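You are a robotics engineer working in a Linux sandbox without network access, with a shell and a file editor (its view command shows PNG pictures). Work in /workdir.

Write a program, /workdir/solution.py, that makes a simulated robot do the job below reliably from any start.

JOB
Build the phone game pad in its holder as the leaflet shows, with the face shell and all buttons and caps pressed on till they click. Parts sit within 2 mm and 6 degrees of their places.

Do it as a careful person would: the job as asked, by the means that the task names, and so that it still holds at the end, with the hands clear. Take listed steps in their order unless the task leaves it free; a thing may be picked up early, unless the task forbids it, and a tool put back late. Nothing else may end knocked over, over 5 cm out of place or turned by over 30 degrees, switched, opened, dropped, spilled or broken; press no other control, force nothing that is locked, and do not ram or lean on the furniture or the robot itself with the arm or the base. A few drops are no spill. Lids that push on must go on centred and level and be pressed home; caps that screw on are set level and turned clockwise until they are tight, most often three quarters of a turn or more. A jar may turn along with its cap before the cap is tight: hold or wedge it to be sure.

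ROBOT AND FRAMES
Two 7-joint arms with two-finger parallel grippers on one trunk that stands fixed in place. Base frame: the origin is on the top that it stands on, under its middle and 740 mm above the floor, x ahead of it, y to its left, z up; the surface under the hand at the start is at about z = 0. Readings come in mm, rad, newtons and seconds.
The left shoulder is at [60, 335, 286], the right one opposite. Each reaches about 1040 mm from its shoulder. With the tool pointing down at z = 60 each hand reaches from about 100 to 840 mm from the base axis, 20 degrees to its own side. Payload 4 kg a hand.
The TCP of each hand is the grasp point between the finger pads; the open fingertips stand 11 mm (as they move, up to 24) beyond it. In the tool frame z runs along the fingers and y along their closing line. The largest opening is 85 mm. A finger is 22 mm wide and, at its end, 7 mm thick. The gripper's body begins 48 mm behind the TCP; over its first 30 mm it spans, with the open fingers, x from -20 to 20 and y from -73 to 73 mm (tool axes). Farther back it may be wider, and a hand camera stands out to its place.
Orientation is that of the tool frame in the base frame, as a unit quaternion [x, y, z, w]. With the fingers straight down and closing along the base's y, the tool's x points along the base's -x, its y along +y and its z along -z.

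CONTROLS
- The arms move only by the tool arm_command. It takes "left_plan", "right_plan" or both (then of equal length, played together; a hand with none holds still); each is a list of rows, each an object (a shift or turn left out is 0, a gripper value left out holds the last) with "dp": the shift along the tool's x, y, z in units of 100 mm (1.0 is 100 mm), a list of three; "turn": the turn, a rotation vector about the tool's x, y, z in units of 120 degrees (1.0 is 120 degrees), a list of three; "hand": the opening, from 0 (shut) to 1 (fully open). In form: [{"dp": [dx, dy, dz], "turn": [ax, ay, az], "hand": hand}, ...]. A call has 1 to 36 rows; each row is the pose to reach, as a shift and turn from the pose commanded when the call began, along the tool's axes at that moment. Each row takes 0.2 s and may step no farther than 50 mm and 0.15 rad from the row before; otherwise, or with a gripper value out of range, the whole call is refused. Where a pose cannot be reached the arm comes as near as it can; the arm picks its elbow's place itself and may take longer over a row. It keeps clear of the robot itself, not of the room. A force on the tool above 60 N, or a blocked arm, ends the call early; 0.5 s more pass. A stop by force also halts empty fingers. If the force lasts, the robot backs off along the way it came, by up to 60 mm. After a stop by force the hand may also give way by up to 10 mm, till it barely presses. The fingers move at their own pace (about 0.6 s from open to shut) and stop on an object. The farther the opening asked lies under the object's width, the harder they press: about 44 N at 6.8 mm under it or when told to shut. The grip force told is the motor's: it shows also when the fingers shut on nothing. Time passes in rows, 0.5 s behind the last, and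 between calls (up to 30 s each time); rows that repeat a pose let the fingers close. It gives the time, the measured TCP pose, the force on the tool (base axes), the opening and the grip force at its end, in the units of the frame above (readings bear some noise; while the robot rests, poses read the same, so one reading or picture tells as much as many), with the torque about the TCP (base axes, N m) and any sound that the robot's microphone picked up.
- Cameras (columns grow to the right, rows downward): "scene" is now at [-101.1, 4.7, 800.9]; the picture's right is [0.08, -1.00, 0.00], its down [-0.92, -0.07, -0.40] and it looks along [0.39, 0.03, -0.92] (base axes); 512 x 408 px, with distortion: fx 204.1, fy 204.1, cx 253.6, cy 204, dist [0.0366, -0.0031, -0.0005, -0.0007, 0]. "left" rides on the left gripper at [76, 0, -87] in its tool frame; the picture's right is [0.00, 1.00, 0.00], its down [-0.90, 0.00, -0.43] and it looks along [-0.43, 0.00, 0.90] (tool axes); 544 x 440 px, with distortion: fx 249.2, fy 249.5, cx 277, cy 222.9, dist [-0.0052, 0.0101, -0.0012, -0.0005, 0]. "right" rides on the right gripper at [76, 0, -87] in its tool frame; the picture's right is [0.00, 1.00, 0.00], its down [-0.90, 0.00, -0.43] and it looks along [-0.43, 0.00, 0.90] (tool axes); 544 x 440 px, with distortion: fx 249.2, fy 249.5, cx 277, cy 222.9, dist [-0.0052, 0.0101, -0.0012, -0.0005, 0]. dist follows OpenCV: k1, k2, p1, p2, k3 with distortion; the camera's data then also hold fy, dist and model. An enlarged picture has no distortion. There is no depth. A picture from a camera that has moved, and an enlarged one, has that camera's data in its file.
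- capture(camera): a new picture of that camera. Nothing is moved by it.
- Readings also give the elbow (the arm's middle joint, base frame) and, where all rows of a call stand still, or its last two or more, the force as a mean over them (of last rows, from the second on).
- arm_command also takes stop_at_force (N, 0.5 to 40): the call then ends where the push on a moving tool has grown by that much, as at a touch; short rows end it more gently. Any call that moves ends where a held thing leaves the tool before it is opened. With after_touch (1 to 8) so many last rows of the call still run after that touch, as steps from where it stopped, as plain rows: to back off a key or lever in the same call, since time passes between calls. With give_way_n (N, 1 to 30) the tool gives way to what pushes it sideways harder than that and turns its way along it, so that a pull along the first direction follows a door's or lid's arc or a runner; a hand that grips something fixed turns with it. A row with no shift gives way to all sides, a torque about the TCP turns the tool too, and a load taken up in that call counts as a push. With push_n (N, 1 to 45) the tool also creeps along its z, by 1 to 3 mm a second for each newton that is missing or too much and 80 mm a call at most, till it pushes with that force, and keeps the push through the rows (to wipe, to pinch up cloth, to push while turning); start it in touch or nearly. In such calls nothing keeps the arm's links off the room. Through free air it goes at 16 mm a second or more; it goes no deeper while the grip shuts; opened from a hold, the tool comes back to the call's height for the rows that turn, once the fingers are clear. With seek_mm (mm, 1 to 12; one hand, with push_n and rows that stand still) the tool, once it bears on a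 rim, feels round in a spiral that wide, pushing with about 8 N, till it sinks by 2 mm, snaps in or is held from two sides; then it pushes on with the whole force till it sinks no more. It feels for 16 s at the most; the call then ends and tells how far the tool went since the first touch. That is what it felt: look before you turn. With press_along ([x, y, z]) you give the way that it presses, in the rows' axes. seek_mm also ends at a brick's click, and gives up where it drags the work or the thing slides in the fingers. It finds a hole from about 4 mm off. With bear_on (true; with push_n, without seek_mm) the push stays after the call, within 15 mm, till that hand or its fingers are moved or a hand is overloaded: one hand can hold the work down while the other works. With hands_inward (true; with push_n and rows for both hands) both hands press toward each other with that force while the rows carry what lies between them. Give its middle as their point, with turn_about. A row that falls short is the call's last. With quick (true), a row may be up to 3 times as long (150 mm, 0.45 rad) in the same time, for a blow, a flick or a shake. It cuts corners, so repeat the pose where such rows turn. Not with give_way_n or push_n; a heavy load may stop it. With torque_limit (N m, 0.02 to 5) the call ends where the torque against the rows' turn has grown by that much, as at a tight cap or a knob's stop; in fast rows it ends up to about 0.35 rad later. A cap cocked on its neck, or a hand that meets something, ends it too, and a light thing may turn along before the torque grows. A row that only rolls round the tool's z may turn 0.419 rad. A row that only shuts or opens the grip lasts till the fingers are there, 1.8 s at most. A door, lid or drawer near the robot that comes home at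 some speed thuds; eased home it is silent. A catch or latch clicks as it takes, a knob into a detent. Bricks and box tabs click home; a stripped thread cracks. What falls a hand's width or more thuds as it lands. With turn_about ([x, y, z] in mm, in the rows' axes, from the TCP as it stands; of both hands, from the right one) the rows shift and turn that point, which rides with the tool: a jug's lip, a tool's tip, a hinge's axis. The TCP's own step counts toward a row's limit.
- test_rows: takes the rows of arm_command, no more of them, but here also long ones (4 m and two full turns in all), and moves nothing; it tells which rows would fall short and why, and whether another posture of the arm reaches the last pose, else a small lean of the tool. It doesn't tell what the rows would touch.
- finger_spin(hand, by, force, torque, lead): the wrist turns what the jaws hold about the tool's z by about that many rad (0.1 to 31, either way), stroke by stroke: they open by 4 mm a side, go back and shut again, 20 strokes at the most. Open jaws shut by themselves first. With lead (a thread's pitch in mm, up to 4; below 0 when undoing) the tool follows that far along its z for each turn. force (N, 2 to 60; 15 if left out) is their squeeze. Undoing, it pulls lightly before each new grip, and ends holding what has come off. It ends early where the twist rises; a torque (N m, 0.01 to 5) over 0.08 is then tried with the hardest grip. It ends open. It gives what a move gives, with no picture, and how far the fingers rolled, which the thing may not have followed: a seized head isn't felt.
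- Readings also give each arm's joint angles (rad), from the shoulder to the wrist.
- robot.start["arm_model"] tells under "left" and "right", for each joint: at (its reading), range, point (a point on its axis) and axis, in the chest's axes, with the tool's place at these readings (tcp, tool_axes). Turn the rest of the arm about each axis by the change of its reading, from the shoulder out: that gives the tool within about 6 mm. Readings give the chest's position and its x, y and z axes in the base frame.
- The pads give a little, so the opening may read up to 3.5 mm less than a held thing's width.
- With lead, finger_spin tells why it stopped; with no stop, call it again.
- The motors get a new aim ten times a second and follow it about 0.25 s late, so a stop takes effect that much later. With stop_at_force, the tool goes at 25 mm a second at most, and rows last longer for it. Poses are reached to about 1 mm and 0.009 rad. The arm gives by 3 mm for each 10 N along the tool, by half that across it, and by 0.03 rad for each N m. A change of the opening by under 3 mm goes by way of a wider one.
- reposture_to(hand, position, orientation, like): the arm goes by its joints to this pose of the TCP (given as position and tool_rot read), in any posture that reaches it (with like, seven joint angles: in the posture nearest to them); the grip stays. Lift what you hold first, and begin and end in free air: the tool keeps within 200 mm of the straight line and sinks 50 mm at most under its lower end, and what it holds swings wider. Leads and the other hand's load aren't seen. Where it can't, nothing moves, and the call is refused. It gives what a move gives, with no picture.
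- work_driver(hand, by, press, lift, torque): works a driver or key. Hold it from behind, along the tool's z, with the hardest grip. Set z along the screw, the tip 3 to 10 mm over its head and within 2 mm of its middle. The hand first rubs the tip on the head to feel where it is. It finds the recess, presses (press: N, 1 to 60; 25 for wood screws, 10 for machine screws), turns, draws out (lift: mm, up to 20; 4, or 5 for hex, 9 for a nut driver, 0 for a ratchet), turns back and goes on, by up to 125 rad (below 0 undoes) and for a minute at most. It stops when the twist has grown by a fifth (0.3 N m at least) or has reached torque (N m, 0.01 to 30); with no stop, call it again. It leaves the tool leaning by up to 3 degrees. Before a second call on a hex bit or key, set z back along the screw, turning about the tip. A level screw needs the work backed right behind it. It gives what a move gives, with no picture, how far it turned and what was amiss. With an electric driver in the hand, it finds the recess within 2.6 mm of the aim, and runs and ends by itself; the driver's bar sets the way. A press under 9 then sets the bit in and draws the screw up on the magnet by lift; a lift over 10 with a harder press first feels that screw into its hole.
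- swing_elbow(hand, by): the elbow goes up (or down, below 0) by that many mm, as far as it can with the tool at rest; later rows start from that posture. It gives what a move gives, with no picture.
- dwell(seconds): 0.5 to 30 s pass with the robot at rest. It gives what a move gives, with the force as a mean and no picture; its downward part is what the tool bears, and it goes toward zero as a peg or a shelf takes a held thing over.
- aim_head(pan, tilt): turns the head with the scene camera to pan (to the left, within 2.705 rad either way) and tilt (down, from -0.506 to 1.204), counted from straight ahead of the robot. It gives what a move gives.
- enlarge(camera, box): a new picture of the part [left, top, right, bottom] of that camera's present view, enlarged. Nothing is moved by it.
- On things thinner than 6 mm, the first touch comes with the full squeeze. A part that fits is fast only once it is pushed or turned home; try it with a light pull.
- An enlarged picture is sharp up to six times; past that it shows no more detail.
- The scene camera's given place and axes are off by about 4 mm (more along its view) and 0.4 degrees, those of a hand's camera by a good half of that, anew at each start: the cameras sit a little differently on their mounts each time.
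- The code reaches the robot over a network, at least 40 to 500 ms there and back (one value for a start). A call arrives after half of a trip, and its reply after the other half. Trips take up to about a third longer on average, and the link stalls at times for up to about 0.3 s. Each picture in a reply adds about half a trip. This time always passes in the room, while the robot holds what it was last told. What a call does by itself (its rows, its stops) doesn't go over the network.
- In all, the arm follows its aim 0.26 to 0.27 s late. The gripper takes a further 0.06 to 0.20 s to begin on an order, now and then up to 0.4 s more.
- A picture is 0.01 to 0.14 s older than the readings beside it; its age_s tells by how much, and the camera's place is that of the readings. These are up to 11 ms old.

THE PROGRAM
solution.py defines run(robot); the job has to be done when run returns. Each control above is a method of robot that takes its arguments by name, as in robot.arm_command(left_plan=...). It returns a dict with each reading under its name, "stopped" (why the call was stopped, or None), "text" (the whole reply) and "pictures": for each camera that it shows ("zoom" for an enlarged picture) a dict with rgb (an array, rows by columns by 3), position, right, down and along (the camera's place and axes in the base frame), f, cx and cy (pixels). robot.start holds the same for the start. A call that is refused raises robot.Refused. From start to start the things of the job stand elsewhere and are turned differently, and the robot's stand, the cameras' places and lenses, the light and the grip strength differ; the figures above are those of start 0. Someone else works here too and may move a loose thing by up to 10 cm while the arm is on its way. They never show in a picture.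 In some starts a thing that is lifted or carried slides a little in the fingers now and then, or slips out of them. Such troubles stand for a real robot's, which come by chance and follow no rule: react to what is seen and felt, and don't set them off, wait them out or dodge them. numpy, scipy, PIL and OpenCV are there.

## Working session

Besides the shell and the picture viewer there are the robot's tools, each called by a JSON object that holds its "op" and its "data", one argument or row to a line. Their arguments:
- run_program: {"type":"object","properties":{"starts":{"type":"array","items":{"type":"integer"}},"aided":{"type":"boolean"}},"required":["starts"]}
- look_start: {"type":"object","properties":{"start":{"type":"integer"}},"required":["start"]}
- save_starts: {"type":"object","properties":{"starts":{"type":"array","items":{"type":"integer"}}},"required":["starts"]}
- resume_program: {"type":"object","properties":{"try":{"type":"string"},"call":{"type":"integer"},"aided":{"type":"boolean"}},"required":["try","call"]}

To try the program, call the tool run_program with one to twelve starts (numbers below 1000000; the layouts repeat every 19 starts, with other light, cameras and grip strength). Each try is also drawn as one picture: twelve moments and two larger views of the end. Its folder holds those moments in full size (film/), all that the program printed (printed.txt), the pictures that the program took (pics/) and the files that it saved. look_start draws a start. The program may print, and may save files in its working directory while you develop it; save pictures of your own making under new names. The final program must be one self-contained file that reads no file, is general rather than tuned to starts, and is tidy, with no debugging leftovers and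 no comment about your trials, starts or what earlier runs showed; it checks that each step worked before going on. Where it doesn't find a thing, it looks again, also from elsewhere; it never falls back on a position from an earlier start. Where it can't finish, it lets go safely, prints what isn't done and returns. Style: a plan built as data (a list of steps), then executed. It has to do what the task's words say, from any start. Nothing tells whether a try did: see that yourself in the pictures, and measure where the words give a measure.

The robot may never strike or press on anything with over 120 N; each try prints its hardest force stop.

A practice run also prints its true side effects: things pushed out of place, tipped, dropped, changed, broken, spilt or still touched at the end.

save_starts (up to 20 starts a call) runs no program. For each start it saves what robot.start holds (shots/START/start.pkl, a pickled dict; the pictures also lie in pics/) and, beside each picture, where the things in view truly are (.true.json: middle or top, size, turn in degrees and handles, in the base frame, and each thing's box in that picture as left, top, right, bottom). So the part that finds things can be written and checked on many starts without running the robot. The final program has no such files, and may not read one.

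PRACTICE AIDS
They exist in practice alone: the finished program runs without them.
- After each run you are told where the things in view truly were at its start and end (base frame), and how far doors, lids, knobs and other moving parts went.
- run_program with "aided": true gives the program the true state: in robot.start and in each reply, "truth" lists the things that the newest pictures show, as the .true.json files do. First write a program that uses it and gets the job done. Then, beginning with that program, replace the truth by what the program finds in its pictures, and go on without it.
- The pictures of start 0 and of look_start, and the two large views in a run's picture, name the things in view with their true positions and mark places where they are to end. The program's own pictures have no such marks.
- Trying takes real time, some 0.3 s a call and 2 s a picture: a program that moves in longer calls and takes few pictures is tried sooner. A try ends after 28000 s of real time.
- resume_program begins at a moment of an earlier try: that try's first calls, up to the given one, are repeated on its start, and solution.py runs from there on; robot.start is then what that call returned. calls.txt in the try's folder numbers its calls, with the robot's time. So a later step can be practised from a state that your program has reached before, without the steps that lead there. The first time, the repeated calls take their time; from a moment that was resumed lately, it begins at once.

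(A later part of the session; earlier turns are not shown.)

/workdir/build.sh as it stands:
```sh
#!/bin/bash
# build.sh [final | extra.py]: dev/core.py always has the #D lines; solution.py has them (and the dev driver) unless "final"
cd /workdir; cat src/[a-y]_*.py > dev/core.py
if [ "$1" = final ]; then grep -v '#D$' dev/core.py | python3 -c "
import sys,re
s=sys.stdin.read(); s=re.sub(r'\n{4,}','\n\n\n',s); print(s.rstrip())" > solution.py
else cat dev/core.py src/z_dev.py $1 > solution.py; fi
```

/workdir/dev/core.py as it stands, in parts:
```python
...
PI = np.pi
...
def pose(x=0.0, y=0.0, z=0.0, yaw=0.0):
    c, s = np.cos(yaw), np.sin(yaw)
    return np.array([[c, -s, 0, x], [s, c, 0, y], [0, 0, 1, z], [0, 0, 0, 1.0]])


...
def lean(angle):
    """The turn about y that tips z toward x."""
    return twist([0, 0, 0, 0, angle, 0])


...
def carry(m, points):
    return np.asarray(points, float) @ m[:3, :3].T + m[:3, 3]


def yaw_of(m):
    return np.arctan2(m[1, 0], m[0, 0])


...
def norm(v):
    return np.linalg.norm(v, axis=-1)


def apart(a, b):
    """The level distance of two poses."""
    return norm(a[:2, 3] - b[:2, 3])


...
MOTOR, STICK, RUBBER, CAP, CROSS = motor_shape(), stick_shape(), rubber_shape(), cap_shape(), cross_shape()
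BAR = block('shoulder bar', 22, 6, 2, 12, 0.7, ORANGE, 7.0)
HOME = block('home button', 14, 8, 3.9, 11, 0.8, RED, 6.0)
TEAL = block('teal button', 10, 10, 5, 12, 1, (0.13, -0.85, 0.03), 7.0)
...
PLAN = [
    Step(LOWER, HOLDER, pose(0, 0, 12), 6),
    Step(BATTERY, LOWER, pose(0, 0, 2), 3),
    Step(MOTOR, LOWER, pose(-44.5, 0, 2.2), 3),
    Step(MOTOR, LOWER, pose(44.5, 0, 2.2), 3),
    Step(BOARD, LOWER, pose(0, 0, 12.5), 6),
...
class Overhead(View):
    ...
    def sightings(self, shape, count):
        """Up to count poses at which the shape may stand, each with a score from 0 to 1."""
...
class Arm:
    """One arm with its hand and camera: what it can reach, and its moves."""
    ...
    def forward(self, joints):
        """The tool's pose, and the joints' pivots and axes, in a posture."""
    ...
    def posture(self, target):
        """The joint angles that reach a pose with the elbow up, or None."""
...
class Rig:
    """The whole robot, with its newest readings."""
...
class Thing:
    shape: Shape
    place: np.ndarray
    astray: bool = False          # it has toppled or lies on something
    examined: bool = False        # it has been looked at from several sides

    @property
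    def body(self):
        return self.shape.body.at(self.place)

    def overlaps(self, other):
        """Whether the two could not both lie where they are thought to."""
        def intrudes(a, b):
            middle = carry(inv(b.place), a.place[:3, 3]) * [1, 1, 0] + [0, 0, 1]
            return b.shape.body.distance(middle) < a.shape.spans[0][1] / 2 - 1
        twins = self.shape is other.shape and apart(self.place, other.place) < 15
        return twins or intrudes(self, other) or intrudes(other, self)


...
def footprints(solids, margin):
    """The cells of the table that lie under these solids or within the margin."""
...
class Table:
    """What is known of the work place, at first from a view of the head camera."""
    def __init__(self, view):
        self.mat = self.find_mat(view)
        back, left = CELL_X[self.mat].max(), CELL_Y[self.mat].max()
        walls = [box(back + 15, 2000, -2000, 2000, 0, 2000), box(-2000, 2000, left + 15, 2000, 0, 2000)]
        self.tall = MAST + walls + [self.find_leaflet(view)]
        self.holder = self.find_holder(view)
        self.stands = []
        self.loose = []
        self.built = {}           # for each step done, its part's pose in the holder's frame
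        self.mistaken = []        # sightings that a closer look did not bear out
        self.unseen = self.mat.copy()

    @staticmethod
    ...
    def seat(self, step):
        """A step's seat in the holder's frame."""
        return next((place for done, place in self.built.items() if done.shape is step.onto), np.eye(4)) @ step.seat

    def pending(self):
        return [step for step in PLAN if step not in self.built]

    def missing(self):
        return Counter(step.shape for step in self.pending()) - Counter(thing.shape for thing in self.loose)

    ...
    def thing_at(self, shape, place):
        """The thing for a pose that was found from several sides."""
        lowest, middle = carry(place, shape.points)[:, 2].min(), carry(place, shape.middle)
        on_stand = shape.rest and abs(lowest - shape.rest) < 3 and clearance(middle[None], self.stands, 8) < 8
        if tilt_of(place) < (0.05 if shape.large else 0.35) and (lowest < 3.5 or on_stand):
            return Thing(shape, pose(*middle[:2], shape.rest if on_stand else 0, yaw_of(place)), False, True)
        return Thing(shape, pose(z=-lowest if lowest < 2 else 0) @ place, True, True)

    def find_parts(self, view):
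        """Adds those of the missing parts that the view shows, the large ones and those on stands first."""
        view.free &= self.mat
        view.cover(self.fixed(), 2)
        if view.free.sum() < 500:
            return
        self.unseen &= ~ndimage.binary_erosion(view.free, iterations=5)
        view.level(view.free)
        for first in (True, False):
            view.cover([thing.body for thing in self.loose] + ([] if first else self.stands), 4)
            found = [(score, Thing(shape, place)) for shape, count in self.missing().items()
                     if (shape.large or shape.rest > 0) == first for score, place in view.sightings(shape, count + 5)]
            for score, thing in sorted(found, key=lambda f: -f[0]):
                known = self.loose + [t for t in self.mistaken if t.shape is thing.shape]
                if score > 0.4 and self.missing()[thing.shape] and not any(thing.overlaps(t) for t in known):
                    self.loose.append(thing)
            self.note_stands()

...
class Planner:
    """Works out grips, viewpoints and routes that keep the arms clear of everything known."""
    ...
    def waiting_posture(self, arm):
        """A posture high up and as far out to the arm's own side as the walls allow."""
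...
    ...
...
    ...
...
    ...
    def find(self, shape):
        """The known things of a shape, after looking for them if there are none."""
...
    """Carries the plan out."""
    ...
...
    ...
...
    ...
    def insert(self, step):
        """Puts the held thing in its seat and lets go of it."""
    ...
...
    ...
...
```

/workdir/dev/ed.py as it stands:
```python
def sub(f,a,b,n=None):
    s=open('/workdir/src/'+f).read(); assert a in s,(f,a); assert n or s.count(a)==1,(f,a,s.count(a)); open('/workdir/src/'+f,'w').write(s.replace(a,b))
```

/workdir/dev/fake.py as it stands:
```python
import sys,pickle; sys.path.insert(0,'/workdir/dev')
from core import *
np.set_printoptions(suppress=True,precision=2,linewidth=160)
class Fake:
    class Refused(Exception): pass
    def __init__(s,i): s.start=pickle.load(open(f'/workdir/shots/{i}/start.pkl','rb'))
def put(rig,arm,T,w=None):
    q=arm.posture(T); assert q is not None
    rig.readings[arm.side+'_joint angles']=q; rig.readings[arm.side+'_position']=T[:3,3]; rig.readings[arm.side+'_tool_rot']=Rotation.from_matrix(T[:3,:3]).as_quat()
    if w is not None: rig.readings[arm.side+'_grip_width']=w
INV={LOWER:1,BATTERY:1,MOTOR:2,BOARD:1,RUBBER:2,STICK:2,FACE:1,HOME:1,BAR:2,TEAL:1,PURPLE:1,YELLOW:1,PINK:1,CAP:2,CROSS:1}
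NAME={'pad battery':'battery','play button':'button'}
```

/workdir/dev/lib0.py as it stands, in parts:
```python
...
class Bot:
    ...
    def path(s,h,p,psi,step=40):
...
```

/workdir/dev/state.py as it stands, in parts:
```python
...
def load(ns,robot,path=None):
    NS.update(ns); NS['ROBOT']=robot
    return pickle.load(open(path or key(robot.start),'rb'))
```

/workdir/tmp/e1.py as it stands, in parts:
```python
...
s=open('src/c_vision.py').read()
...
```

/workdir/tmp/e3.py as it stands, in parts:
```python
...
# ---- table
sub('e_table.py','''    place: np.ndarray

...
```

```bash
            touched, options = points[points[:, 1] > side - 0.15], []
            shifts = np.clip([back + 12, touched[:, 0].mean(), front - 12], -40, 40)
            tips = np.linspace(bottom + 0.7, max(bottom + 1.5, touched[:, 2].max() - 2), 4)
            for arm in self.rig.arms:
                solids = self.obstacles(arm, thing)
                for (i, shift), (j, tip), tilt in product(enumerate(shifts), enumerate(tips), (0.09, 0, -0.3, 0.3, -0.6, 0.6)):
                    cost = 2 * abs(i - (not toppled)) + 0.7 * j + 8 * abs(tilt - 0.09 * toppled) + norm(middle[:2] - arm.base) / 400
                    hold = level @ hold_at(0, shift + 9 * np.sign(tilt) * (abs(tilt) < 0.1), tip, width, tilt)
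                    options.append((cost, Grip(arm, inv(place) @ hold, width, 0, 0.0), solids))
            grip = self.first_fit(Thing(shape, place), options, banned)
            if grip:
                thing.place = place
                return grip
        return None

    def first_fit(self,''')
sub('f_plan.py','''        """A place on the mat to set a held thing down, from where it can be taken to its seat."""
        arm, table, shape = grip.arm, self.table, thing.shape
''','''        """A pose on the mat to set a held thing down at, from where it can be taken to its seat."""
        arm, table, shape, lie = grip.arm, self.table, thing.shape, setting(thing, grip.hold)
''')
sub('f_plan.py','''        seat = table.holder @ self.seat(step)''','''        seat = table.holder @ table.seat(step)''')
sub('f_plan.py','''pose(*spot, 0, yaw_of(arm.tool @ inv(grip.hold)) + yaw))''','''pose(*spot, 0, yaw_of(arm.tool) - yaw_of(lie @ grip.hold) + yaw) @ lie)''')
sub('f_plan.py','''    def viewpoint(self, arm, point, height, yaws, aside=0.0):''','''    def viewpoint(self, arm, point, height, yaws, aside=0.0, slants=(0.25, 0.0, 0.5)):''')
sub('f_plan.py',"height + 140), (0.25, 0.0, 0.5), yaws)","height + 140), slants, yaws)")
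EOF
python3 tmp/e3.py && cat > src/g_work.py <<'EOF'
# ---------------------------------------------------------------- looking round

class Scout:
    """Moves the arms about and finds out where things are."""

    def __init__(self, rig):
        self.rig = rig
        self.table = self.planner = None
        self.lens = None              # the head camera's view
        self.head = np.eye(4)         # the correction of its place
        self.held = None              # the thing in a hand, with its grip
        self.upset = set()            # the shapes of which a part may have toppled

    def travel(self, arm, target):
        """Takes the tool to a pose by a clear route, with the other arm out of the way."""
        self.park(self.rig.other(arm))
        self.drive(arm, target)

    def drive(self, arm, target):
        thing, load = None, None
        if self.held and self.held[1].arm is arm:
            thing, grip = self.held
            load = carry(inv(grip.hold), thing.shape.body.corners)
        route = self.planner.route(arm, target, load, thing)
        for joints in route[:-1]:
            arm.swing(joints, arm.forward(joints)[0])
        if np.abs(route[-1] - arm.joints).max() > 0.01:
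            arm.swing(route[-1], target)

    def park(self, arm):
        if np.abs(arm.joints - arm.parked).max() > 0.05:
            self.drive(arm, arm.forward(arm.parked)[0])

    def head_pictures(self):
        """The table in enlarged pictures of the head camera."""
        self.rig.call('aim_head', pan=0.0, tilt=1.1)
        self.lens = View(self.rig.call('capture', camera='scene')['pictures']['scene'])
        cells = [spots(rounded(290, 335, 0, x, y), 0) for x in (620, 350, 80) for y in range(-660, 661, 330)]
        return [self.rig.enlarge('scene', self.lens, cell) for cell in cells]

    def overhead(self, views):
        return Overhead(views, MAST + [s for arm in self.rig.arms for s in arm.solids(arm.joints)])

    def set_up(self):
        """Finds the fixed things, calibrates the cameras on the holder and looks for the parts."""
        for arm in self.rig.arms:
            target = pose(arm.base[0] + 270, arm.base[1], 430) @ DOWN
            arm.parked = arm.posture(target)
            arm.swing(arm.parked, target)
        pictures = self.head_pictures()
        hiding = MAST + [s for arm in self.rig.arms for s in arm.solids(arm.joints)]
        self.table = Table(Overhead([View(p) for p in pictures], hiding))
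        close = self.rig.enlarge('scene', self.lens, carry(self.table.holder, spots(rounded(230, 140), 12)))
        self.planner = Planner(self.rig, self.table)
        for arm in self.rig.arms:
            arm.parked = self.planner.waiting_posture(arm)
        for arm in self.rig.arms[::-1]:
            if not (self.calibrate(arm, 0.0) or self.calibrate(arm, 0.3)):
                raise Trouble('the %s camera does not show the holder well' % arm.side)
        holder = self.rig.arms[0].holder
        self.head, _, shares = calibrate([View(close)], HOLDER, holder, np.zeros(6), 0.002)
        log('head', untwist(self.head) * [1, 1, 1, 1e3, 1e3, 1e3], shares)  #D
        views = [View(p, self.head) for p in pictures]
        self.table = self.planner.table = Table(Overhead(views, hiding))
        self.table.holder = holder
        self.table.find_parts(Overhead(views, hiding))
        log('missing', [s.name for s in self.table.missing()])  #D
        self.explore(list(self.table.missing()))
        for t in self.table.loose:  #D
            log(t.shape.name, t.place[:3, 3].round(), np.degrees(yaw_of(t.place)).round())  #D

    def calibrate(self, arm, turn):
        """Finds how the hand's camera sits on its mount, and where this arm has the holder; tells whether it has."""
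        holder, views, tools = self.table.holder, [], []
        bearing = arm.bearing(holder[:, 3]) + turn
        for roll, height, aside in ((-2.3, 190, 50), (-1.4, 90, -20), (-0.5, 170, -50), (0.5, 90, 20), (1.4, 150, 60),
                                    (2.3, 110, -40)):
            yaws = bearing + roll + np.array([0, 0.3, -0.3, 0.6, -0.6])
            tool = self.planner.viewpoint(arm, holder[:3, 3] + [0, 0, 12], height, yaws, aside)
            if tool is not None:
                self.travel(arm, tool)
                views.append(arm.look(carry(holder, spots(rounded(215, 125), 12))))
                tools.append(arm.tool)
        if len(views) < 3:
            return False
        slope = np.vstack([np.c_[tool[:3, :3], np.eye(3, 2)] for tool in tools])
        gaps = np.concatenate([(tool - view.told)[:3, 3] for tool, view in zip(tools, views)])
        arm.offset = pose(*np.linalg.lstsq(slope, gaps, rcond=None)[0][3:])
        for view in views:
            view.camera = view.told = arm.offset @ view.told
        arm.correction, arm.holder, shares = calibrate(views, HOLDER, holder, (20, 20, 0, 0, 0, 0.1))
        log(arm.side, 'calibrated', arm.offset[:2, 3], untwist(arm.correction) * [1, 1, 1, 1e3, 1e3, 1e3], arm.holder[:2, 3], np.degrees(yaw_of(arm.holder)), shares)  #D
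        if shares.min() < 0.45:
            return False
        mounts = [inv(tool) @ view.told @ arm.correction for tool, view in zip(tools, views)]
        arm.mount = mounts[0] @ twist(np.mean([untwist(inv(mounts[0]) @ m) for m in mounts], 0))
        around = carry(arm.holder, rim(rounded(240, 150), 0, gap=5)[:, :3])
        arm.mat = np.median(tints_of(np.hstack([view.sample(view.project(around)[None], view.rgb) for view in views])[0]), 0)
        self.table.holder = arm.holder
        return True

    def look_round(self, point):
        """Looks for missing parts round a point of the table, with a hand's camera."""
        for arm in sorted(self.rig.arms, key=lambda a: norm(point[:2] - a.base)):
            bearing = arm.bearing(point)
            tool = self.planner.viewpoint(arm, point, 190, bearing + np.array([0, 0.8, -0.8, 1.6, -1.6, 2.4, -2.4]))
            if tool is not None and self.visit(arm, tool):
                self.table.find_parts(self.overhead([arm.look(spots(circle(150, *point[:2]), 0))]))
                return

    def visit(self, arm, tool):
        """Goes to a viewpoint; tells whether there was a way."""
        try:
            self.travel(arm, tool)
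        except Refusal:
            return False
        return True

    def explore(self, shapes):
        """Looks into the places not yet seen until none of these shapes is missing."""
        table = self.table
        table.unseen &= ~footprints(table.fixed() + [arm.solids(arm.parked)[0] for arm in self.rig.arms], 8)
        while any(table.missing()[shape] for shape in shapes):
            open_cells = ndimage.binary_erosion(table.unseen, iterations=3)
            if not open_cells.any():
                return
            weight = cv2.GaussianBlur(np.float32(open_cells), (0, 0), 25) * open_cells * (1.2 - CELL_X / AHEAD)
            cell = np.unravel_index(weight.argmax(), weight.shape)
            point = np.array([CELL_X[cell], CELL_Y[cell], 5.0])
            log('explore', point, [s.name for s in table.missing()])  #D
            self.look_round(point)
            table.unseen &= np.hypot(CELL_X - point[0], CELL_Y - point[1]) > 35

    def survey(self):
        """Looks again where the loose parts lie, as far as the head camera shows the table; gives its view."""
        for arm in self.rig.arms:
            self.park(arm)
        view, table = self.overhead([View(p, self.head) for p in self.head_pictures()]), self.table
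        before, table.loose = table.loose, [thing for thing in table.loose if thing.astray]
        hidden, table.unseen = ~ndimage.binary_erosion(view.free, iterations=5), table.mat.copy()
        table.find_parts(view)
        for thing in before:
            if table.missing()[thing.shape] and (hidden & footprints([thing.body], 0)).any():
                if not any(thing.overlaps(other) for other in table.loose):
                    table.loose.append(thing)
        log('survey: missing', [s.name for s in table.missing()])  #D
        return view

    def views_round(self, shape, point, reach):
        """Pictures from several sides of the space within reach of a point, each with its odds for the shape."""
        def viewpoints(arm):
            tools = (self.planner.viewpoint(arm, point, point[2] + 45 + 1.3 * reach, yaws, slants=(0.5, 0.35, 0.15))
                     for yaws in arm.bearing(point) + np.add.outer([-2.1, 0, 2.1], [0, 0.4, -0.4, 0.8, -0.8]))
            return arm, [tool for tool in tools if tool is not None]

        arm, tools = max(map(viewpoints, self.rig.arms), key=lambda v: len(v[1]) - norm(point[:2] - v[0].base) / 1000)
        views = []
        for tool in tools:
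            if self.visit(arm, tool):
                if arm.width < WIDEST - 5:
                    arm.open_to(WIDEST)
                view = arm.look(np.vstack([spots(circle(reach, *point[:2]), point[2] + z) for z in (-10, 10)]))
                known = silhouette(view, [solid.corners for solid in view.blockers[:4] + self.table.distractions()])
                view.odds = np.minimum(odds_of(view, shape, arm.mat), 2 - 2 * np.float32(known))
                views.append(view)
        return views

    def examine(self, shape, point, reach=0):
        """Looks for a part that lies anyhow at a point or within reach of it; gives it, or None."""
        for span in [reach] * (reach > 0) + [shape.radius + 14]:
            views = self.views_round(shape, point, span)
            if len(views) < 2:
                return None
            point, strength = gather(views, shape, point, span, self.table.fixed(finely=True))
            log('gather', len(RECORD) - len(views), len(views), shape.name, point, strength)  #D
            if strength < 0.1:
                return None
        place, match = attitude(views, shape, point)
        log('attitude', carry(place, shape.middle), 'tilt', np.degrees(tilt_of(place)), 'up', place[:3, 2], 'match', match)  #D
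        return self.table.thing_at(shape, place) if match > 0.3 else None

    def track(self, shape, point):
        """Looks for a part that has fallen or toppled: near a point, on the holder, then all over the table."""
        def leads():
            yield point * [1, 1, 0] + [0, 0, 10], 110
            yield self.table.holder[:3, 3] + [0, 0, 25], 110
            for blob in self.survey().blobs(shape, 3):
                yield blob, 30

        self.upset.add(shape)
        for lead, reach in leads():
            if not self.table.missing()[shape]:
                return
            thing = self.examine(shape, lead, reach)
            if thing:
                return self.table.loose.append(thing)

    def find(self, shape):
        """The known things of a shape, after looking for them if there are none."""
        for search_more in (lambda: None, lambda: self.explore([shape]), lambda: self.track(shape, self.table.holder[:3, 3]),
                            lambda: self.explore([shape])):
            search_more()
            things = [t for t in self.table.loose if t.shape is shape]
            if things:
                return things
        raise Trouble('no %s is to be found' % shape.name)

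    def inspect(self, arm, thing):
        """Measures a loose thing from close by; tells whether it stands there."""
        shape = thing.shape
        view = arm.look(carry(thing.place, shape.body.corners * [1 + 12 / shape.radius, 1 + 12 / shape.radius, 1]))
        guesses = [pose(*thing.place[:2, 3], z, yaw_of(thing.place)) for z in {0.0, shape.rest}]
        try:
            place, share = max((recognise(view, shape, g, 12, 0.2) for g in guesses), key=lambda f: f[1])
        except Trouble:
            return False
        log('inspect', len(RECORD) - 1, shape.name, place[:3, 3], np.degrees(yaw_of(place)), 'moved', apart(place, thing.place), 'share', share)  #D
        if share > 0.55:
            thing.place = place
        return share > 0.55

    def look_again(self, thing):
        """Looks for a thing that is not where or as it was thought to be."""
        table, point = self.table, thing.place[:3, 3] * [1, 1, 0] + [0, 0, 5]
        table.loose.remove(thing)
        table.mistaken = table.mistaken[-3:] + [thing]
        self.look_round(point)
        if table.missing()[thing.shape]:
            self.track(thing.shape, point)


# ---------------------------------------------------------------- doing the job

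class Worker(Scout):
    """Carries the plan out."""

    def __init__(self, rig):
        super().__init__(rig)
        self.banned = []              # arms with the poses at which their grips have failed
        self.shaken = False           # whether something may have fallen on the pad

    def choose(self, step):
        """The thing to take next and the grip; also tells whether that grip serves for the seat."""
        things = sorted(self.find(step.shape), key=lambda t: apart(t.place, self.table.holder))
        for thing in things:
            if thing.astray or thing.shape in self.upset and not thing.examined:
                return thing, None, False
        for thing in things:
            grip = self.planner.direct_grip(thing, step, self.banned)
            if grip:
                return thing, grip, True
        for thing in things:
            grip = self.planner.any_grip(thing, self.banned)
            if grip:
                return thing, grip, False
        self.banned = []
        raise Trouble('no hand can get at the %s' % step.shape.name)

    def approach(self, thing, grip):
        """Brings the hand over a thing and measures it from there; tells whether the grip still suits."""
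        hover, before = drawn_back(self.planner.tool_at(thing, grip)), thing.place
        log('grip', grip.arm.side, hover[:3, 3], np.degrees(yaw_of(hover)), 'opening', grip.opening, 'hold', untwist(grip.hold @ DOWN))  #D
        self.travel(grip.arm, hover)
        grip.arm.open_to(min(WIDEST, grip.width + 30) if thing.shape.large else grip.opening)
        if not self.inspect(grip.arm, thing):
            self.look_again(thing)
            return False
        tool, solids = self.planner.tool_at(thing, grip), self.planner.obstacles(grip.arm, thing)
        return (apart(before, thing.place) < 6 and abs(wrap(yaw_of(before) - yaw_of(thing.place))) < 0.3
                and self.planner.approach_room(tool, grip.width, grip.opening, solids) > 0.5)

    def pick(self, thing, grip):
        """Takes a thing that has just been measured, and lifts it."""
        arm, tool, slack = grip.arm, self.planner.tool_at(thing, grip), 1.5 * thing.astray
        self.banned.append((arm, tool))
        arm.move(drawn_back(tool, 22), width=grip.opening)
        arm.settle(drawn_back(tool, 22))
        touched = arm.feel(tool, 4, 3)
        if not touched and norm((arm.tool - tool)[:3, 3]) > 0.9:
            touched = arm.feel(tool, 4)
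        log('at grip', touched, untwist(inv(tool) @ arm.tool) * [1, 1, 1, 57, 57, 57], arm.read('ft_force'))  #D
        if norm((arm.tool - tool)[:3, 3]) > (1.4 + slack if touched else 2.5):
            raise Trouble('something is in the way of the fingers')
        arm.open_to(grip.width - 7)
        log('shut', arm.width, arm.read('finger_force'), untwist(inv(tool) @ arm.tool) * [1, 1, 1, 57, 57, 57])  #D
        if not grip.width - 3.5 < arm.width < grip.width + 1.5 + slack:
            arm.open_to(grip.opening)
            raise Trouble('the fingers did not get the %s' % thing.shape.name)
        shift = untwist(inv(arm.tool) @ thing.place @ pose(yaw=grip.turn) @ grip.hold)
        self.held = thing, grip._replace(hold=grip.hold @ pose(-shift[0], 0, -shift[2]), turn=0.0)
        self.table.loose.remove(thing)
        self.banned.pop()
        arm.move(pose(z=12) @ arm.tool, 6)
        arm.move(drawn_back(tool))

    def slid(self):
        """How far the held thing has shifted in the fingers."""
        thing, grip = self.held
        place, corners = grip.arm.tool @ inv(grip.hold), thing.shape.body.corners
        view = grip.arm.look(carry(place, corners * 1.3))
        view.camera = grip.arm.tool @ grip.arm.mount
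        seen, share = fit(view, thing.shape, place, (1, 1, 0, 0, 0, 0.03), (2, 1.2, 0.8, 0.5, 0.4))
        log('in hand', len(RECORD) - 1, untwist(inv(grip.arm.tool) @ seen @ grip.hold)[[0, 1, 5]] * [1, 1, 57], 'share', share, 'width', grip.arm.width)  #D
        RECORD[-1] = RECORD[-1][:5] + (view.camera,) + RECORD[-1][6:] + (thing.shape.name, place)  #D
        return norm(carry(seen, corners) - carry(place, corners)).max() if share > 0.45 else np.inf

    def let_go(self, spare):
        thing, grip = self.held
        self.held = None
        grip.arm.open_to(grip.width + spare)

    def set_down(self, step):
        """Sets the held thing down on a free part of the mat."""
        thing, grip = self.held
        arm, place = grip.arm, self.planner.free_place(thing, grip, step)
        tool = place @ grip.hold
        log('set down', place[:3, 3], 'tilt', np.degrees(tilt_of(place)), 'lean', 180 - np.degrees(tilt_of(tool)))  #D
        self.travel(arm, pose(z=25) @ drawn_back(tool, 40))
        arm.move(pose(z=14) @ tool)
        arm.feel(pose(z=-6) @ tool, 2.5, 1.2)
        log('on mat', (arm.tool - tool)[:3, 3], arm.read('ft_force'))  #D
        middle = carry(arm.tool @ inv(grip.hold), thing.shape.middle)
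        self.let_go(8)
        self.table.loose.append(Thing(thing.shape, pose(*middle[:2], 0, yaw_of(place)), False, thing.examined and not thing.astray))
        arm.move(drawn_back(arm.tool, 10), 5)
        arm.move(pose(z=25) @ drawn_back(tool, 40))

    def rescue(self, thing, step):
        """Takes a thing that is astray and stands it on the mat, or turns it toward that."""
        grip = self.planner.stray_grip(thing, self.banned)
        if not grip:
            self.banned = []
            raise Trouble('no hand can get at the fallen %s' % thing.shape.name)
        log('stray grip', grip.arm.side, self.planner.tool_at(thing, grip)[:3, 3], 'width', grip.width, grip.opening, 'lean', 180 - np.degrees(tilt_of(thing.place @ grip.hold)))  #D
        self.travel(grip.arm, drawn_back(self.planner.tool_at(thing, grip)))
        self.pick(thing, grip)
        self.set_down(step)

    def insert(self, step):
        """Puts the held thing in its seat and lets go of it."""
        def proud():
            return (arm.tool - tool)[2, 3] > step.let_go + max(1.3, 0.25 * step.depth)

        def lean_on():
            arm.move(drawn_back(arm.tool, -2.5), 1)
            log('leant', untwist(inv(tool) @ arm.tool) * [1, 1, 1, 57, 57, 57], arm.read('ft_force'))  #D

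        thing, grip = self.held
        arm, seat = grip.arm, self.table.seat(step)
        tool = arm.holder @ seat @ grip.hold
        tool = pose(*getattr(self, 'test', (0, 0))) @ tool  #D
        self.travel(arm, drawn_back(tool, 40))
        if self.slid() > 2:
            raise Trouble('the %s has slid in the fingers' % thing.shape.name)
        deep = thing.shape.tip + fingertip(grip.width) - grip.hold[2, 3]
        arm.settle(drawn_back(tool, step.depth + 4))
        log('over seat', untwist(inv(tool) @ arm.tool) * [1, 1, 1, 57, 57, 57])  #D
        self.rig.sounds = []
        touched = arm.feel(drawn_back(tool, step.let_go + deep if step.let_go else -4), 8, 1.5)
        log('in seat', touched, untwist(inv(tool) @ arm.tool) * [1, 1, 1, 57, 57, 57], arm.read('ft_force'), 'deep', deep)  #D
        for remedy in (lean_on, arm.seek, lean_on):
            if proud():
                remedy()
        if proud():
            raise Trouble('the %s does not go in' % thing.shape.name)
        if apart(arm.tool, tool) > 0.7 and not step.press:
            arm.aim = arm.tool
            arm.settle(pose(z=(arm.tool - tool)[2, 3]) @ tool, 0.5)
            log('centred', untwist(inv(tool) @ arm.tool) * [1, 1, 1, 57, 57, 57], arm.read('ft_force'))  #D
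        self.table.built[step] = seat
        self.let_go(3.5)
        arm.move(drawn_back(arm.tool, 10), 5)
        arm.move(drawn_back(tool, 40))

    def press(self, arm, step):
        """Presses a part with the shut fingers; tells whether it has clicked."""
        def clicked():
            return self.rig.sounds.count('snap') > self.rig.sounds.count('pop')

        top = arm.holder @ self.table.built[step] @ pose(z=step.shape.height + fingertip(0))
        top = pose(*top[:3, 3], yaw_of(arm.tool)) @ DOWN
        arm.open_to(0)
        arm.settle(drawn_back(top, 10), 0.6)
        for force in (step.press, 2 * step.press):
            arm.feel(top @ pose(z=0.4 * force + 2), force, 1)
            log('press', force, untwist(inv(top) @ arm.tool)[:3], arm.read('ft_force'))  #D
            if clicked() or (arm.tool - top)[2, 3] > 4.5:
                break
        arm.move(drawn_back(top, 40))
        return clicked()

    def sits(self, arm, step):
        """Looks whether a step's part is in its place."""
        shape, place = step.shape, arm.holder @ self.table.built[step]
        view = arm.look(carry(place, shape.body.corners * (1 + 14 / shape.radius)))
        seen, share = fit(view, shape, place, UPRIGHT, (2, 1.2, 0.8, 0.5, 0.4))
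        log('placed', len(RECORD) - 1, untwist(inv(place) @ seen)[[0, 1, 5]] * [1, 1, 57], share)  #D
        RECORD[-1] += (shape.name, place)  #D
        good = share > 0.5 and apart(seen, place) < 1.9 and abs(wrap(yaw_of(seen) - yaw_of(place))) < 0.09
        if good and shape.large:
            self.table.built[step] = inv(arm.holder) @ seen
        return good

    def take_back(self, step):
        """Counts a step as not done, and finds out how its part lies."""
        seat = self.table.holder @ self.table.built.pop(step)
        self.upset.add(step.shape)
        thing = self.examine(step.shape, carry(seat, step.shape.middle))
        if thing:
            self.table.loose.append(thing)
        else:
            self.track(step.shape, seat[:3, 3])

    def review(self):
        """Looks whether the parts that lie open and loose on the pad are still in their places."""
        for step in list(self.table.built)[::-1]:
            if step.press or step.shape.large:
                break
            point = (self.table.holder @ self.table.built[step])[:3, 3]
            for arm in sorted(self.rig.arms, key=lambda a: norm(point[:2] - a.base)):
                tool = self.planner.viewpoint(arm, point, 90, arm.bearing(point) + np.array([0, 1, -1]))
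                if tool is not None:
                    self.travel(arm, tool)
                    arm.open_to(WIDEST)
                    if not self.sits(arm, step):
                        return self.take_back(step)
                    break
        self.shaken = False

    def fit_in(self, step):
        """Puts the held thing in its seat, presses it on if it has to click, and checks it."""
        arm = self.held[1].arm
        self.insert(step)
        clicked = not step.press or self.press(arm, step)
        arm.open_to(WIDEST if step.shape.large else 40)
        if not (self.sits(arm, step) or step.press) or not clicked:
            print('TAKE BACK', clicked)  #D
            self.take_back(step)

    def advance(self):
        """Does the next thing that brings the plan on."""
        table, pending = self.table, self.table.pending()
        for thing, step in product(table.loose, pending):
            if thing.astray and thing.shape is step.shape:
                return self.rescue(thing, step)
        if self.shaken:
            return self.review()
        thing, grip, direct = self.choose(pending[0])
        if not grip:
            if not thing.astray:
                table.loose.remove(thing)
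                found = self.examine(thing.shape, carry(thing.place, thing.shape.middle))
                table.loose += [found] if found else []
                if not found:
                    self.track(thing.shape, thing.place[:3, 3])
        elif self.approach(thing, grip):
            self.pick(thing, grip)
            (self.fit_in if direct else self.set_down)(pending[0])

    def recover(self, trouble):
        """Gets the hands free and clear after something went wrong, and finds out how things lie."""
        thing, grip = self.held or (None, None)
        if thing and isinstance(trouble, Slip):
            log('SLIP at', grip.arm.tool[:3, 3], self.rig.readings['clock'])  #D
            self.let_go(10)
        for arm in self.rig.arms:
            if arm.tool[2, 3] < 95:
                arm.move(pose(z=95 - arm.tool[2, 3]) @ arm.tool, 8)
        if self.held:
            self.set_down(next(step for step in self.table.pending() if step.shape is thing.shape))
        elif thing:
            self.shaken |= apart(grip.arm.tool, self.table.holder) < 130 + thing.shape.radius
            self.track(thing.shape, grip.arm.tool[:3, 3])
        else:
            for stray in [t for t in self.table.loose if t.astray]:
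                self.table.loose.remove(stray)
                self.track(stray.shape, stray.place[:3, 3])
            self.survey()

    def work(self):
        """Does the steps of the plan in their order."""
        tries, trouble = Counter(), None
        while self.table.pending():
            step = self.table.pending()[0]
            self.checkpoint(step, tries)  #D
            tries[step] += 1
            if tries[step] > 25:
                raise trouble or Trouble('the %s does not come to its place' % step.shape.name)
            try:
                if trouble:
                    self.recover(trouble)
                    trouble = None
                self.advance()
            except Trouble as error:
                trouble = error
                print('TROUBLE', error)  #D

    def checkpoint(self, step, tries):  #D
        if not tries[step]:  #D
            import state  #D
            state.save(globals(), self, PLAN.index(step))  #D
            print('---', PLAN.index(step), step.shape.name, self.rig.readings['clock'], 'call', self.rig.calls)  #D

    def finish(self):
        """Sets down what is still held and takes the hands clear."""
        if self.held:
            try:
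                self.recover(None)
            except Trouble:
                if self.held:
                    arm = self.held[1].arm
                    arm.feel(pose(z=-arm.tool[2, 3]) @ arm.tool, 3, 5)
                    self.let_go(10)
                    arm.move(drawn_back(arm.tool))
        for arm in self.rig.arms:
            self.park(arm)


def run(robot):
    worker = Worker(Rig(robot))
    for stage in (lambda: (worker.set_up(), worker.work()), worker.finish):
        try:
            stage()
        except Trouble as trouble:
            print('Stopped:', trouble)
    left = worker.table.pending() if worker.table else PLAN
    print('Not done: ' + ', '.join(step.shape.name for step in left) if left else 'The game pad is built.')
EOF
cat > src/z_dev.py <<'EOF'


def run(robot):
    import sys, pickle, traceback
    sys.path.insert(0, '/workdir/dev')
    import state
    try:
        if robot.start['clock'] > 0:
            worker, first = state.load(globals(), robot)
            KEYS.update(robot.start)
            worker.rig.readings.update(robot.start)
        else:
            worker, first = Worker(Rig(robot)), 0
            worker.set_up()
        if 'experiment' in globals():
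            return experiment(worker, first)
        worker.work()
        worker.finish()
        print('DONE', worker.rig.readings['clock'])
    finally:
        pickle.dump(RECORD, open('record.pkl', 'wb'))
EOF
python3 - <<'EOF'
s=open('/workdir/dev/state.py').read()
s=s.replace("        if type(o).__name__=='Robot'","        if type(o) is NS['Step']: return step,(NS['PLAN'].index(o),)\n        if type(o).__name__=='Robot'").replace("class P(","def step(k): return NS['PLAN'][k]\nclass P(")
open('/workdir/dev/state.py','w').write(s)
import sys; sys.path.insert(0,'/workdir/dev')
from ed import sub
sub('f_plan.py',"raise Trouble('the %s arm cannot get there'","raise Refusal('the %s arm cannot get there'")
sub('f_plan.py',"raise Trouble('the %s arm finds no way there'","raise Refusal('the %s arm finds no way there'")
sub('a_head.py','"""The robot did not take a call."""','"""A move or call is not possible; nothing has moved."""')
EOF
./build.sh && python3 -c "
import sys; sys.path.insert(0,'dev'); import core" && cat dev/t_dry.py | head -60
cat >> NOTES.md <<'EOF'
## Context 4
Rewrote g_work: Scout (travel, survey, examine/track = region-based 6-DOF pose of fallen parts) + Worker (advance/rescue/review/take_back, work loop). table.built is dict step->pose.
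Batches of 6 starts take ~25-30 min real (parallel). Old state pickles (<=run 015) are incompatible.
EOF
```

```text
from fake import *
import core,time
SH={s.name:s for s in INV}
def dry(i,verbose=False):
    mat,tall,holder,stands,loose,unseen=pickle.load(open(f'data/world{i}.pkl','rb'))
    W=Worker(Fake(i)); T=Table.__new__(Table); T.mat,T.tall,T.holder,T.stands,T.unseen=mat,tall,holder,stands,unseen; T.built=[];T.mistaken=[]
    T.loose=[Thing(SH[n],P) for n,P in loose]; W.table=T; W.planner=Planner(W.rig,T); rig=W.rig; clock=[0]; ev=[]
    def swing(a,q,t):
        clock[0]+=np.abs(q-a.joints).max()/.4+1; rig.readings[a.side+'_joint angles']=q; setp(a,t)
    def setp(a,t): a.aim=t; rig.readings[a.side+'_position']=t[:3,3]; rig.readings[a.side+'_tool_rot']=Rotation.from_matrix(t[:3,:3]).as_quat()
    def send(a,poses,width=None,**k):
        clock[0]+=.2*len(poses)+.7; q=a.posture(poses[-1]); 
        if q is not None: rig.readings[a.side+'_joint angles']=q
        setp(a,poses[-1])
        if width is not None: rig.readings[a.side+'_grip_width']=width+(7 if W.held is None and getattr(W,'closing',0) else 0)
    Arm.swing=swing; Arm.send=send; W.inspect=lambda a,t:True; W.in_hand=lambda:0; W.check=lambda a:None; W.press=lambda a,s:None
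    def rec(s,t): raise SystemError(str(t))
    W.recover=rec
    op=W.pick
    def pick(t,g):
        W.closing=1; op(t,g); W.closing=0
    W.pick=pick
    Arm.look=lambda a,p:type('V',(),{'told':a.tool@a.mount})(); core.fit=lambda v,s,p,*a:(p,1); core.RECORD.append(())
    core.calibrate=lambda v,s,p,f:(np.eye(4),p,0)
    core.log=(lambda *w:print(*w) if w[0] in('grip','set down') else 0) if verbose else (lambda *w:None)
    for a in rig.arms:
        put(rig,a,pose(330,a.base[1],430)@DOWN); a.parked=a.joints
    for a in rig.arms: a.parked=W.planner.waiting_posture(a)
    for a in rig.arms[::-1]: W.calibrate(a)
    ap=W.approach
    def approach(step):
        t,g,d=ap(step); tilt=np.degrees(np.arccos(-g.hold[2,2]))
        ev.append(g.arm.side[0].upper()+('' if d else '*%s(t%d)'%(t.shape.name[:5],tilt))+('' if g.opening-g.width>9 else '!')); return t,g,d
    W.approach=approach
    t0=time.time()
    for st in PLAN:
        if verbose: print('---',st.shape.name,'%.1f'%(time.time()-t0))
        try: W.build(st)
        except (Trouble,SystemError) as e: ev.append('[FAIL %s: %s]'%(st.shape.name,e)); W.held=None; T.built.append(Thing(st.shape,W.planner.seat(st)))
    print(i,'sim %d s cpu %d s'%(clock[0],time.time()-t0),' '.join(ev),flush=True)
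if __name__=='__main__':
    v='-v' in sys.argv
    for i in [int(a) for a in sys.argv[1:] if a!='-v']: dry(i,v)
```

```bash
cd /workdir && cat > tmp/e4.py <<'EOF'
import sys; sys.path.insert(0,'dev')
from ed import sub
sub('e_table.py','''    examined: bool = False        # it has been looked at from several sides
''','''    doubtful: bool = False        # it may have toppled, and has to be looked at from several sides
''')
sub('e_table.py',"yaw_of(place)), False, True)","yaw_of(place)))")
sub('e_table.py',"@ place, True, True)","@ place, astray=True)")
sub('e_table.py','''        self.unseen = self.mat.copy()
''','''        self.upset = set()        # the shapes of which a part may have toppled
        self.unseen = self.mat.copy()
''')
sub('e_table.py','''            found = [(score, Thing(shape, place)) for shape, count in self.missing().items()
                     if (shape.large or shape.rest > 0) == first for score, place in view.sightings(shape, count + 5)]
''','''            found = [(score, Thing(shape, place, doubtful=shape in self.upset))
                     for shape, count in self.missing().items() if (shape.large or shape.rest > 0) == first
                     for score, place in view.sightings(shape, count + 5)]
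''')
sub('g_work.py','''        self.upset = set()            # the shapes of which a part may have toppled
''','')
sub('g_work.py','self.upset.add(','self.table.upset.add(',2)
sub('g_work.py','''        for thing in before:
            if table.missing()[thing.shape] and (hidden & footprints([thing.body], 0)).any():
                if not any(thing.overlaps(other) for other in table.loose):
                    table.loose.append(thing)
''','''        for old in before:
            there = [thing for thing in table.loose if old.overlaps(thing)]
            if not there and table.missing()[old.shape] and (hidden & footprints([old.body], 0)).any():
                table.loose.append(old)
            elif there and there[0].shape is old.shape and apart(there[0].place, old.place) < 5:
                there[0].doubtful = old.doubtful
''')
sub('g_work.py','''            if thing.astray or thing.shape in self.upset and not thing.examined:
                return thing, None, False
        for thing in things:
''','')
sub('g_work.py','''        things = sorted(self.find(step.shape), key=lambda t: apart(t.place, self.table.holder))
''','''        things = sorted(things, key=lambda t: apart(t.place, self.table.holder))
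''')
sub('g_work.py','def choose(self, step):','def choose(self, things, step):')
sub('g_work.py',"yaw_of(place)), False, thing.examined and not thing.astray))","yaw_of(place)), doubtful=thing.astray))")
sub('g_work.py','''        for thing, step in product(table.loose, pending):
            if thing.astray and thing.shape is step.shape:
                return self.rescue(thing, step)
        if self.shaken:
            return self.review()
        thing, grip, direct = self.choose(pending[0])
        if not grip:
            if not thing.astray:
                table.loose.remove(thing)
                found = self.examine(thing.shape, carry(thing.place, thing.shape.middle))
                table.loose += [found] if found else []
                if not found:
                    self.track(thing.shape, thing.place[:3, 3])
        elif self.approach(thing, grip):
''','''        things = self.find(pending[0].shape)
        for thing, step in product(table.loose, pending):
            if thing.astray and thing.shape is step.shape:
                return self.rescue(thing, step)
        for thing in things:
            if thing.doubtful:
                table.loose.remove(thing)
                return self.track(thing.shape, carry(thing.place, thing.shape.middle), near=True)
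        if self.shaken:
            return self.review()
        thing, grip, direct = self.choose(things, pending[0])
        if self.approach(thing, grip):
''')
sub('g_work.py','''    def track(self, shape, point):
        """Looks for a part that has fallen or toppled: near a point, on the holder, then all over the table."""
        def leads():
            yield point * [1, 1, 0] + [0, 0, 10], 110
            yield self.table.holder[:3, 3] + [0, 0, 25], 110
''','''    def track(self, shape, point, near=False):
        """Looks for a part that has fallen or toppled: at a point, round it, on the holder, then all over the table."""
        def leads():
            if near:
                yield point, 0
            yield point * [1, 1, 0] + [0, 0, 10], 110
            if norm(point[:2] - self.table.holder[:2, 3]) > 20:
                yield self.table.holder[:3, 3] + [0, 0, 25], 110
''')
sub('g_work.py','''        seat = self.table.holder @ self.table.built.pop(step)
        self.table.upset.add(step.shape)
        thing = self.examine(step.shape, carry(seat, step.shape.middle))
        if thing:
            self.table.loose.append(thing)
        else:
            self.track(step.shape, seat[:3, 3])
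''','''        seat = self.table.holder @ self.table.built.pop(step)
        self.track(step.shape, carry(seat, step.shape.middle), near=True)
''')
sub('g_work.py',"self.track(stray.shape, stray.place[:3, 3])","self.track(stray.shape, carry(stray.place, stray.shape.middle), near=True)")
EOF
python3 tmp/e4.py && ./build.sh && cat > dev/t_dry.py <<'EOF'
from fake import *
import core,time
SH={s.name:s for s in INV}
def make(i,verbose=False):
    mat,tall,holder,stands,loose,unseen=pickle.load(open(f'data/world{i}.pkl','rb'))
    W=Worker(Rig(Fake(i))); T=Table.__new__(Table); T.mat,T.tall,T.holder,T.stands,T.unseen=mat,tall,holder,stands,unseen; T.built={};T.mistaken=[];T.upset=set()
    T.loose=[Thing(SH[n],P) for n,P in loose]; W.table=T; W.planner=Planner(W.rig,T); rig=W.rig; W.clock=clock=[0]
    def swing(a,q,t):
        clock[0]+=np.abs(q-a.joints).max()/.4+1; rig.readings[a.side+'_joint angles']=q; setp(a,t)
    def setp(a,t): a.aim=t; rig.readings[a.side+'_position']=t[:3,3]; rig.readings[a.side+'_tool_rot']=Rotation.from_matrix(t[:3,:3]).as_quat()
    def send(a,poses,width=None,**k):
        clock[0]+=.2*len(poses)+.7; q=a.posture(poses[-1]); 
        if q is not None: rig.readings[a.side+'_joint angles']=q
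        setp(a,poses[-1])
        if width is not None: rig.readings[a.side+'_grip_width']=width+(7 if W.held is None and getattr(W,'closing',0) else 0)
    Arm.swing=swing; Arm.send=send; W.inspect=lambda a,t:True; W.slid=lambda:0; W.sits=lambda a,s:True; W.press=lambda a,s:True
    op=W.pick
    def pick(t,g):
        W.closing=1; op(t,g); W.closing=0
    W.pick=pick
    core.log=(lambda *w:print(*w) if w[0] in('grip','set down','stray grip') else 0) if verbose else (lambda *w:None)
    for a in rig.arms: a.holder=holder
    for a in rig.arms:
        a.parked=W.planner.waiting_posture(a); swing(a,a.parked,a.forward(a.parked)[0])
    return W
def dry(i,verbose=False):
    W=make(i,verbose); T=W.table; ev=[]; ch=W.choose
    def choose(th,step):
        t,g,d=ch(th,step); tilt=np.degrees(np.arccos(-g.hold[2,2]))
        ev.append(g.arm.side[0].upper()+('' if d else '*%s(t%d)'%(t.shape.name[:5],tilt))+('' if g.opening-g.width>9 else '!')); return t,g,d
    W.choose=choose; t0=time.time()
    while T.pending():
        st=T.pending()[0]
        try: W.advance()
        except Trouble as e: ev.append('[FAIL %s: %s]'%(st.shape.name,e)); W.held=None; T.built[st]=T.seat(st)
    print(i,'sim %d s cpu %d s'%(W.clock[0],time.time()-t0),' '.join(ev),flush=True)
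if __name__=='__main__':
    v='-v' in sys.argv
    for i in [int(a) for a in sys.argv[1:] if a!='-v']: dry(i,v)
EOF
cat > dev/t_stray.py <<'EOF'
from t_dry import *
rng=np.random.default_rng(0)
for i in map(int,sys.argv[1:]):
    for shape,turn,tilt in ((TEAL,0,90),(BAR,PI/2,90),(CAP,0,63),(CROSS,PI/4,55),(STICK,0,90),(MOTOR,0,90),(HOME,PI/2,180)):
        W=make(i,True); T=W.table; t=next(t for t in T.loose if t.shape is shape); T.loose.remove(t)
        P=pose(*t.place[:2,3],0,rng.uniform(0,6.28))@lean(np.radians(tilt))@pose(yaw=turn)
        t=T.thing_at(shape,pose(z=-carry(P,shape.points)[:,2].min())@P); T.loose.append(t); t0=time.time()
        print('--',i,shape.name,t.place[:2,3])
        try: W.rescue(t,next(s for s in PLAN if s.shape is shape))
        except Trouble as e: print('FAIL',e)
        print('   cpu %.1f'%(time.time()-t0),[a.joints for a in W.rig.arms if np.abs(a.joints-a.parked).max()>.05])
EOF
cd dev && cd .. && timeout 500 python3 dev/t_stray.py 0 2>&1 | cut -c1-200 | head -40
```

```text
-- 0 teal button [477.16  43.62]
stray grip left [467.9   32.88  25.39] width 10 20 lean 5.156620156177411
set down [463.03  68.86   1.2 ] tilt 13.84337984382268 lean 70.99999999999999
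   cpu 2.4 [array([-0.23,  1.14,  0.  ,  2.28, -1.77,  1.28, -2.85])]
-- 0 shoulder bar [399.  89.]
stray grip left [397.25 103.08  25.39] width 22 32 lean 5.1566201561773255
set down [462.94 146.18   0.72] tilt 13.843379843822628 lean 71.0
   cpu 1.9 [array([ 1.08,  1.24,  0.  ,  1.32,  0.83,  1.63, -2.7 ])]
-- 0 thumb cap [ 313. -384.]
stray grip right [ 320.98 -381.9    26.69] width 18 28 lean 17.188733853924674
set down [ 367.5 -124.5    0. ] tilt 0.0 lean 45.811266146075326
   cpu 1.1 [array([ 1.27,  0.8 ,  0.  ,  1.98,  0.84,  1.01, -2.76])]
-- 0 direction cross [448. -93.]
stray grip right [458.86 -91.87  25.39] width 22.5 32.5 lean 5.156620156177439
set down [463.5 115.5   0. ] tilt 0.0 lean 49.84337984328485
   cpu 1.4 [array([ 1.27,  0.85,  0.  ,  1.9 ,  1.62,  0.78, -2.62])]
-- 0 stick module [484. -21.]
stray grip right [488.62 -32.08  36.9 ] width 16 26 lean 0.0
set down [ 369.57 -126.08    2.56] tilt 18.999999999999975 lean 70.99999999999999
   cpu 3.4 [array([-0.02,  1.26,  0.  ,  1.23, -0.61,  1.77,  2.77])]
-- 0 rumble motor [541. 331.]
stray grip left [552.48 323.94  26.69] width 24 34 lean 17.188733853924674
set down [431.42 160.64   3.54] tilt 36.188733853924695 lean 71.0
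   cpu 2.9 [array([ 0.95,  1.31, -0.  ,  1.06,  0.64,  1.86, -2.69])]
-- 0 home button [412. -47.]
stray grip right [407.55 -41.36  25.39] width 8 18 lean 5.156620156177411
set down [ 386.81 -128.69    9.24] tilt 103.8433798438226 lean 70.99999999999999
   cpu 2.0 [array([-0.13,  1.21, -0.  ,  1.44, -0.72,  1.61,  2.8 ])]
```

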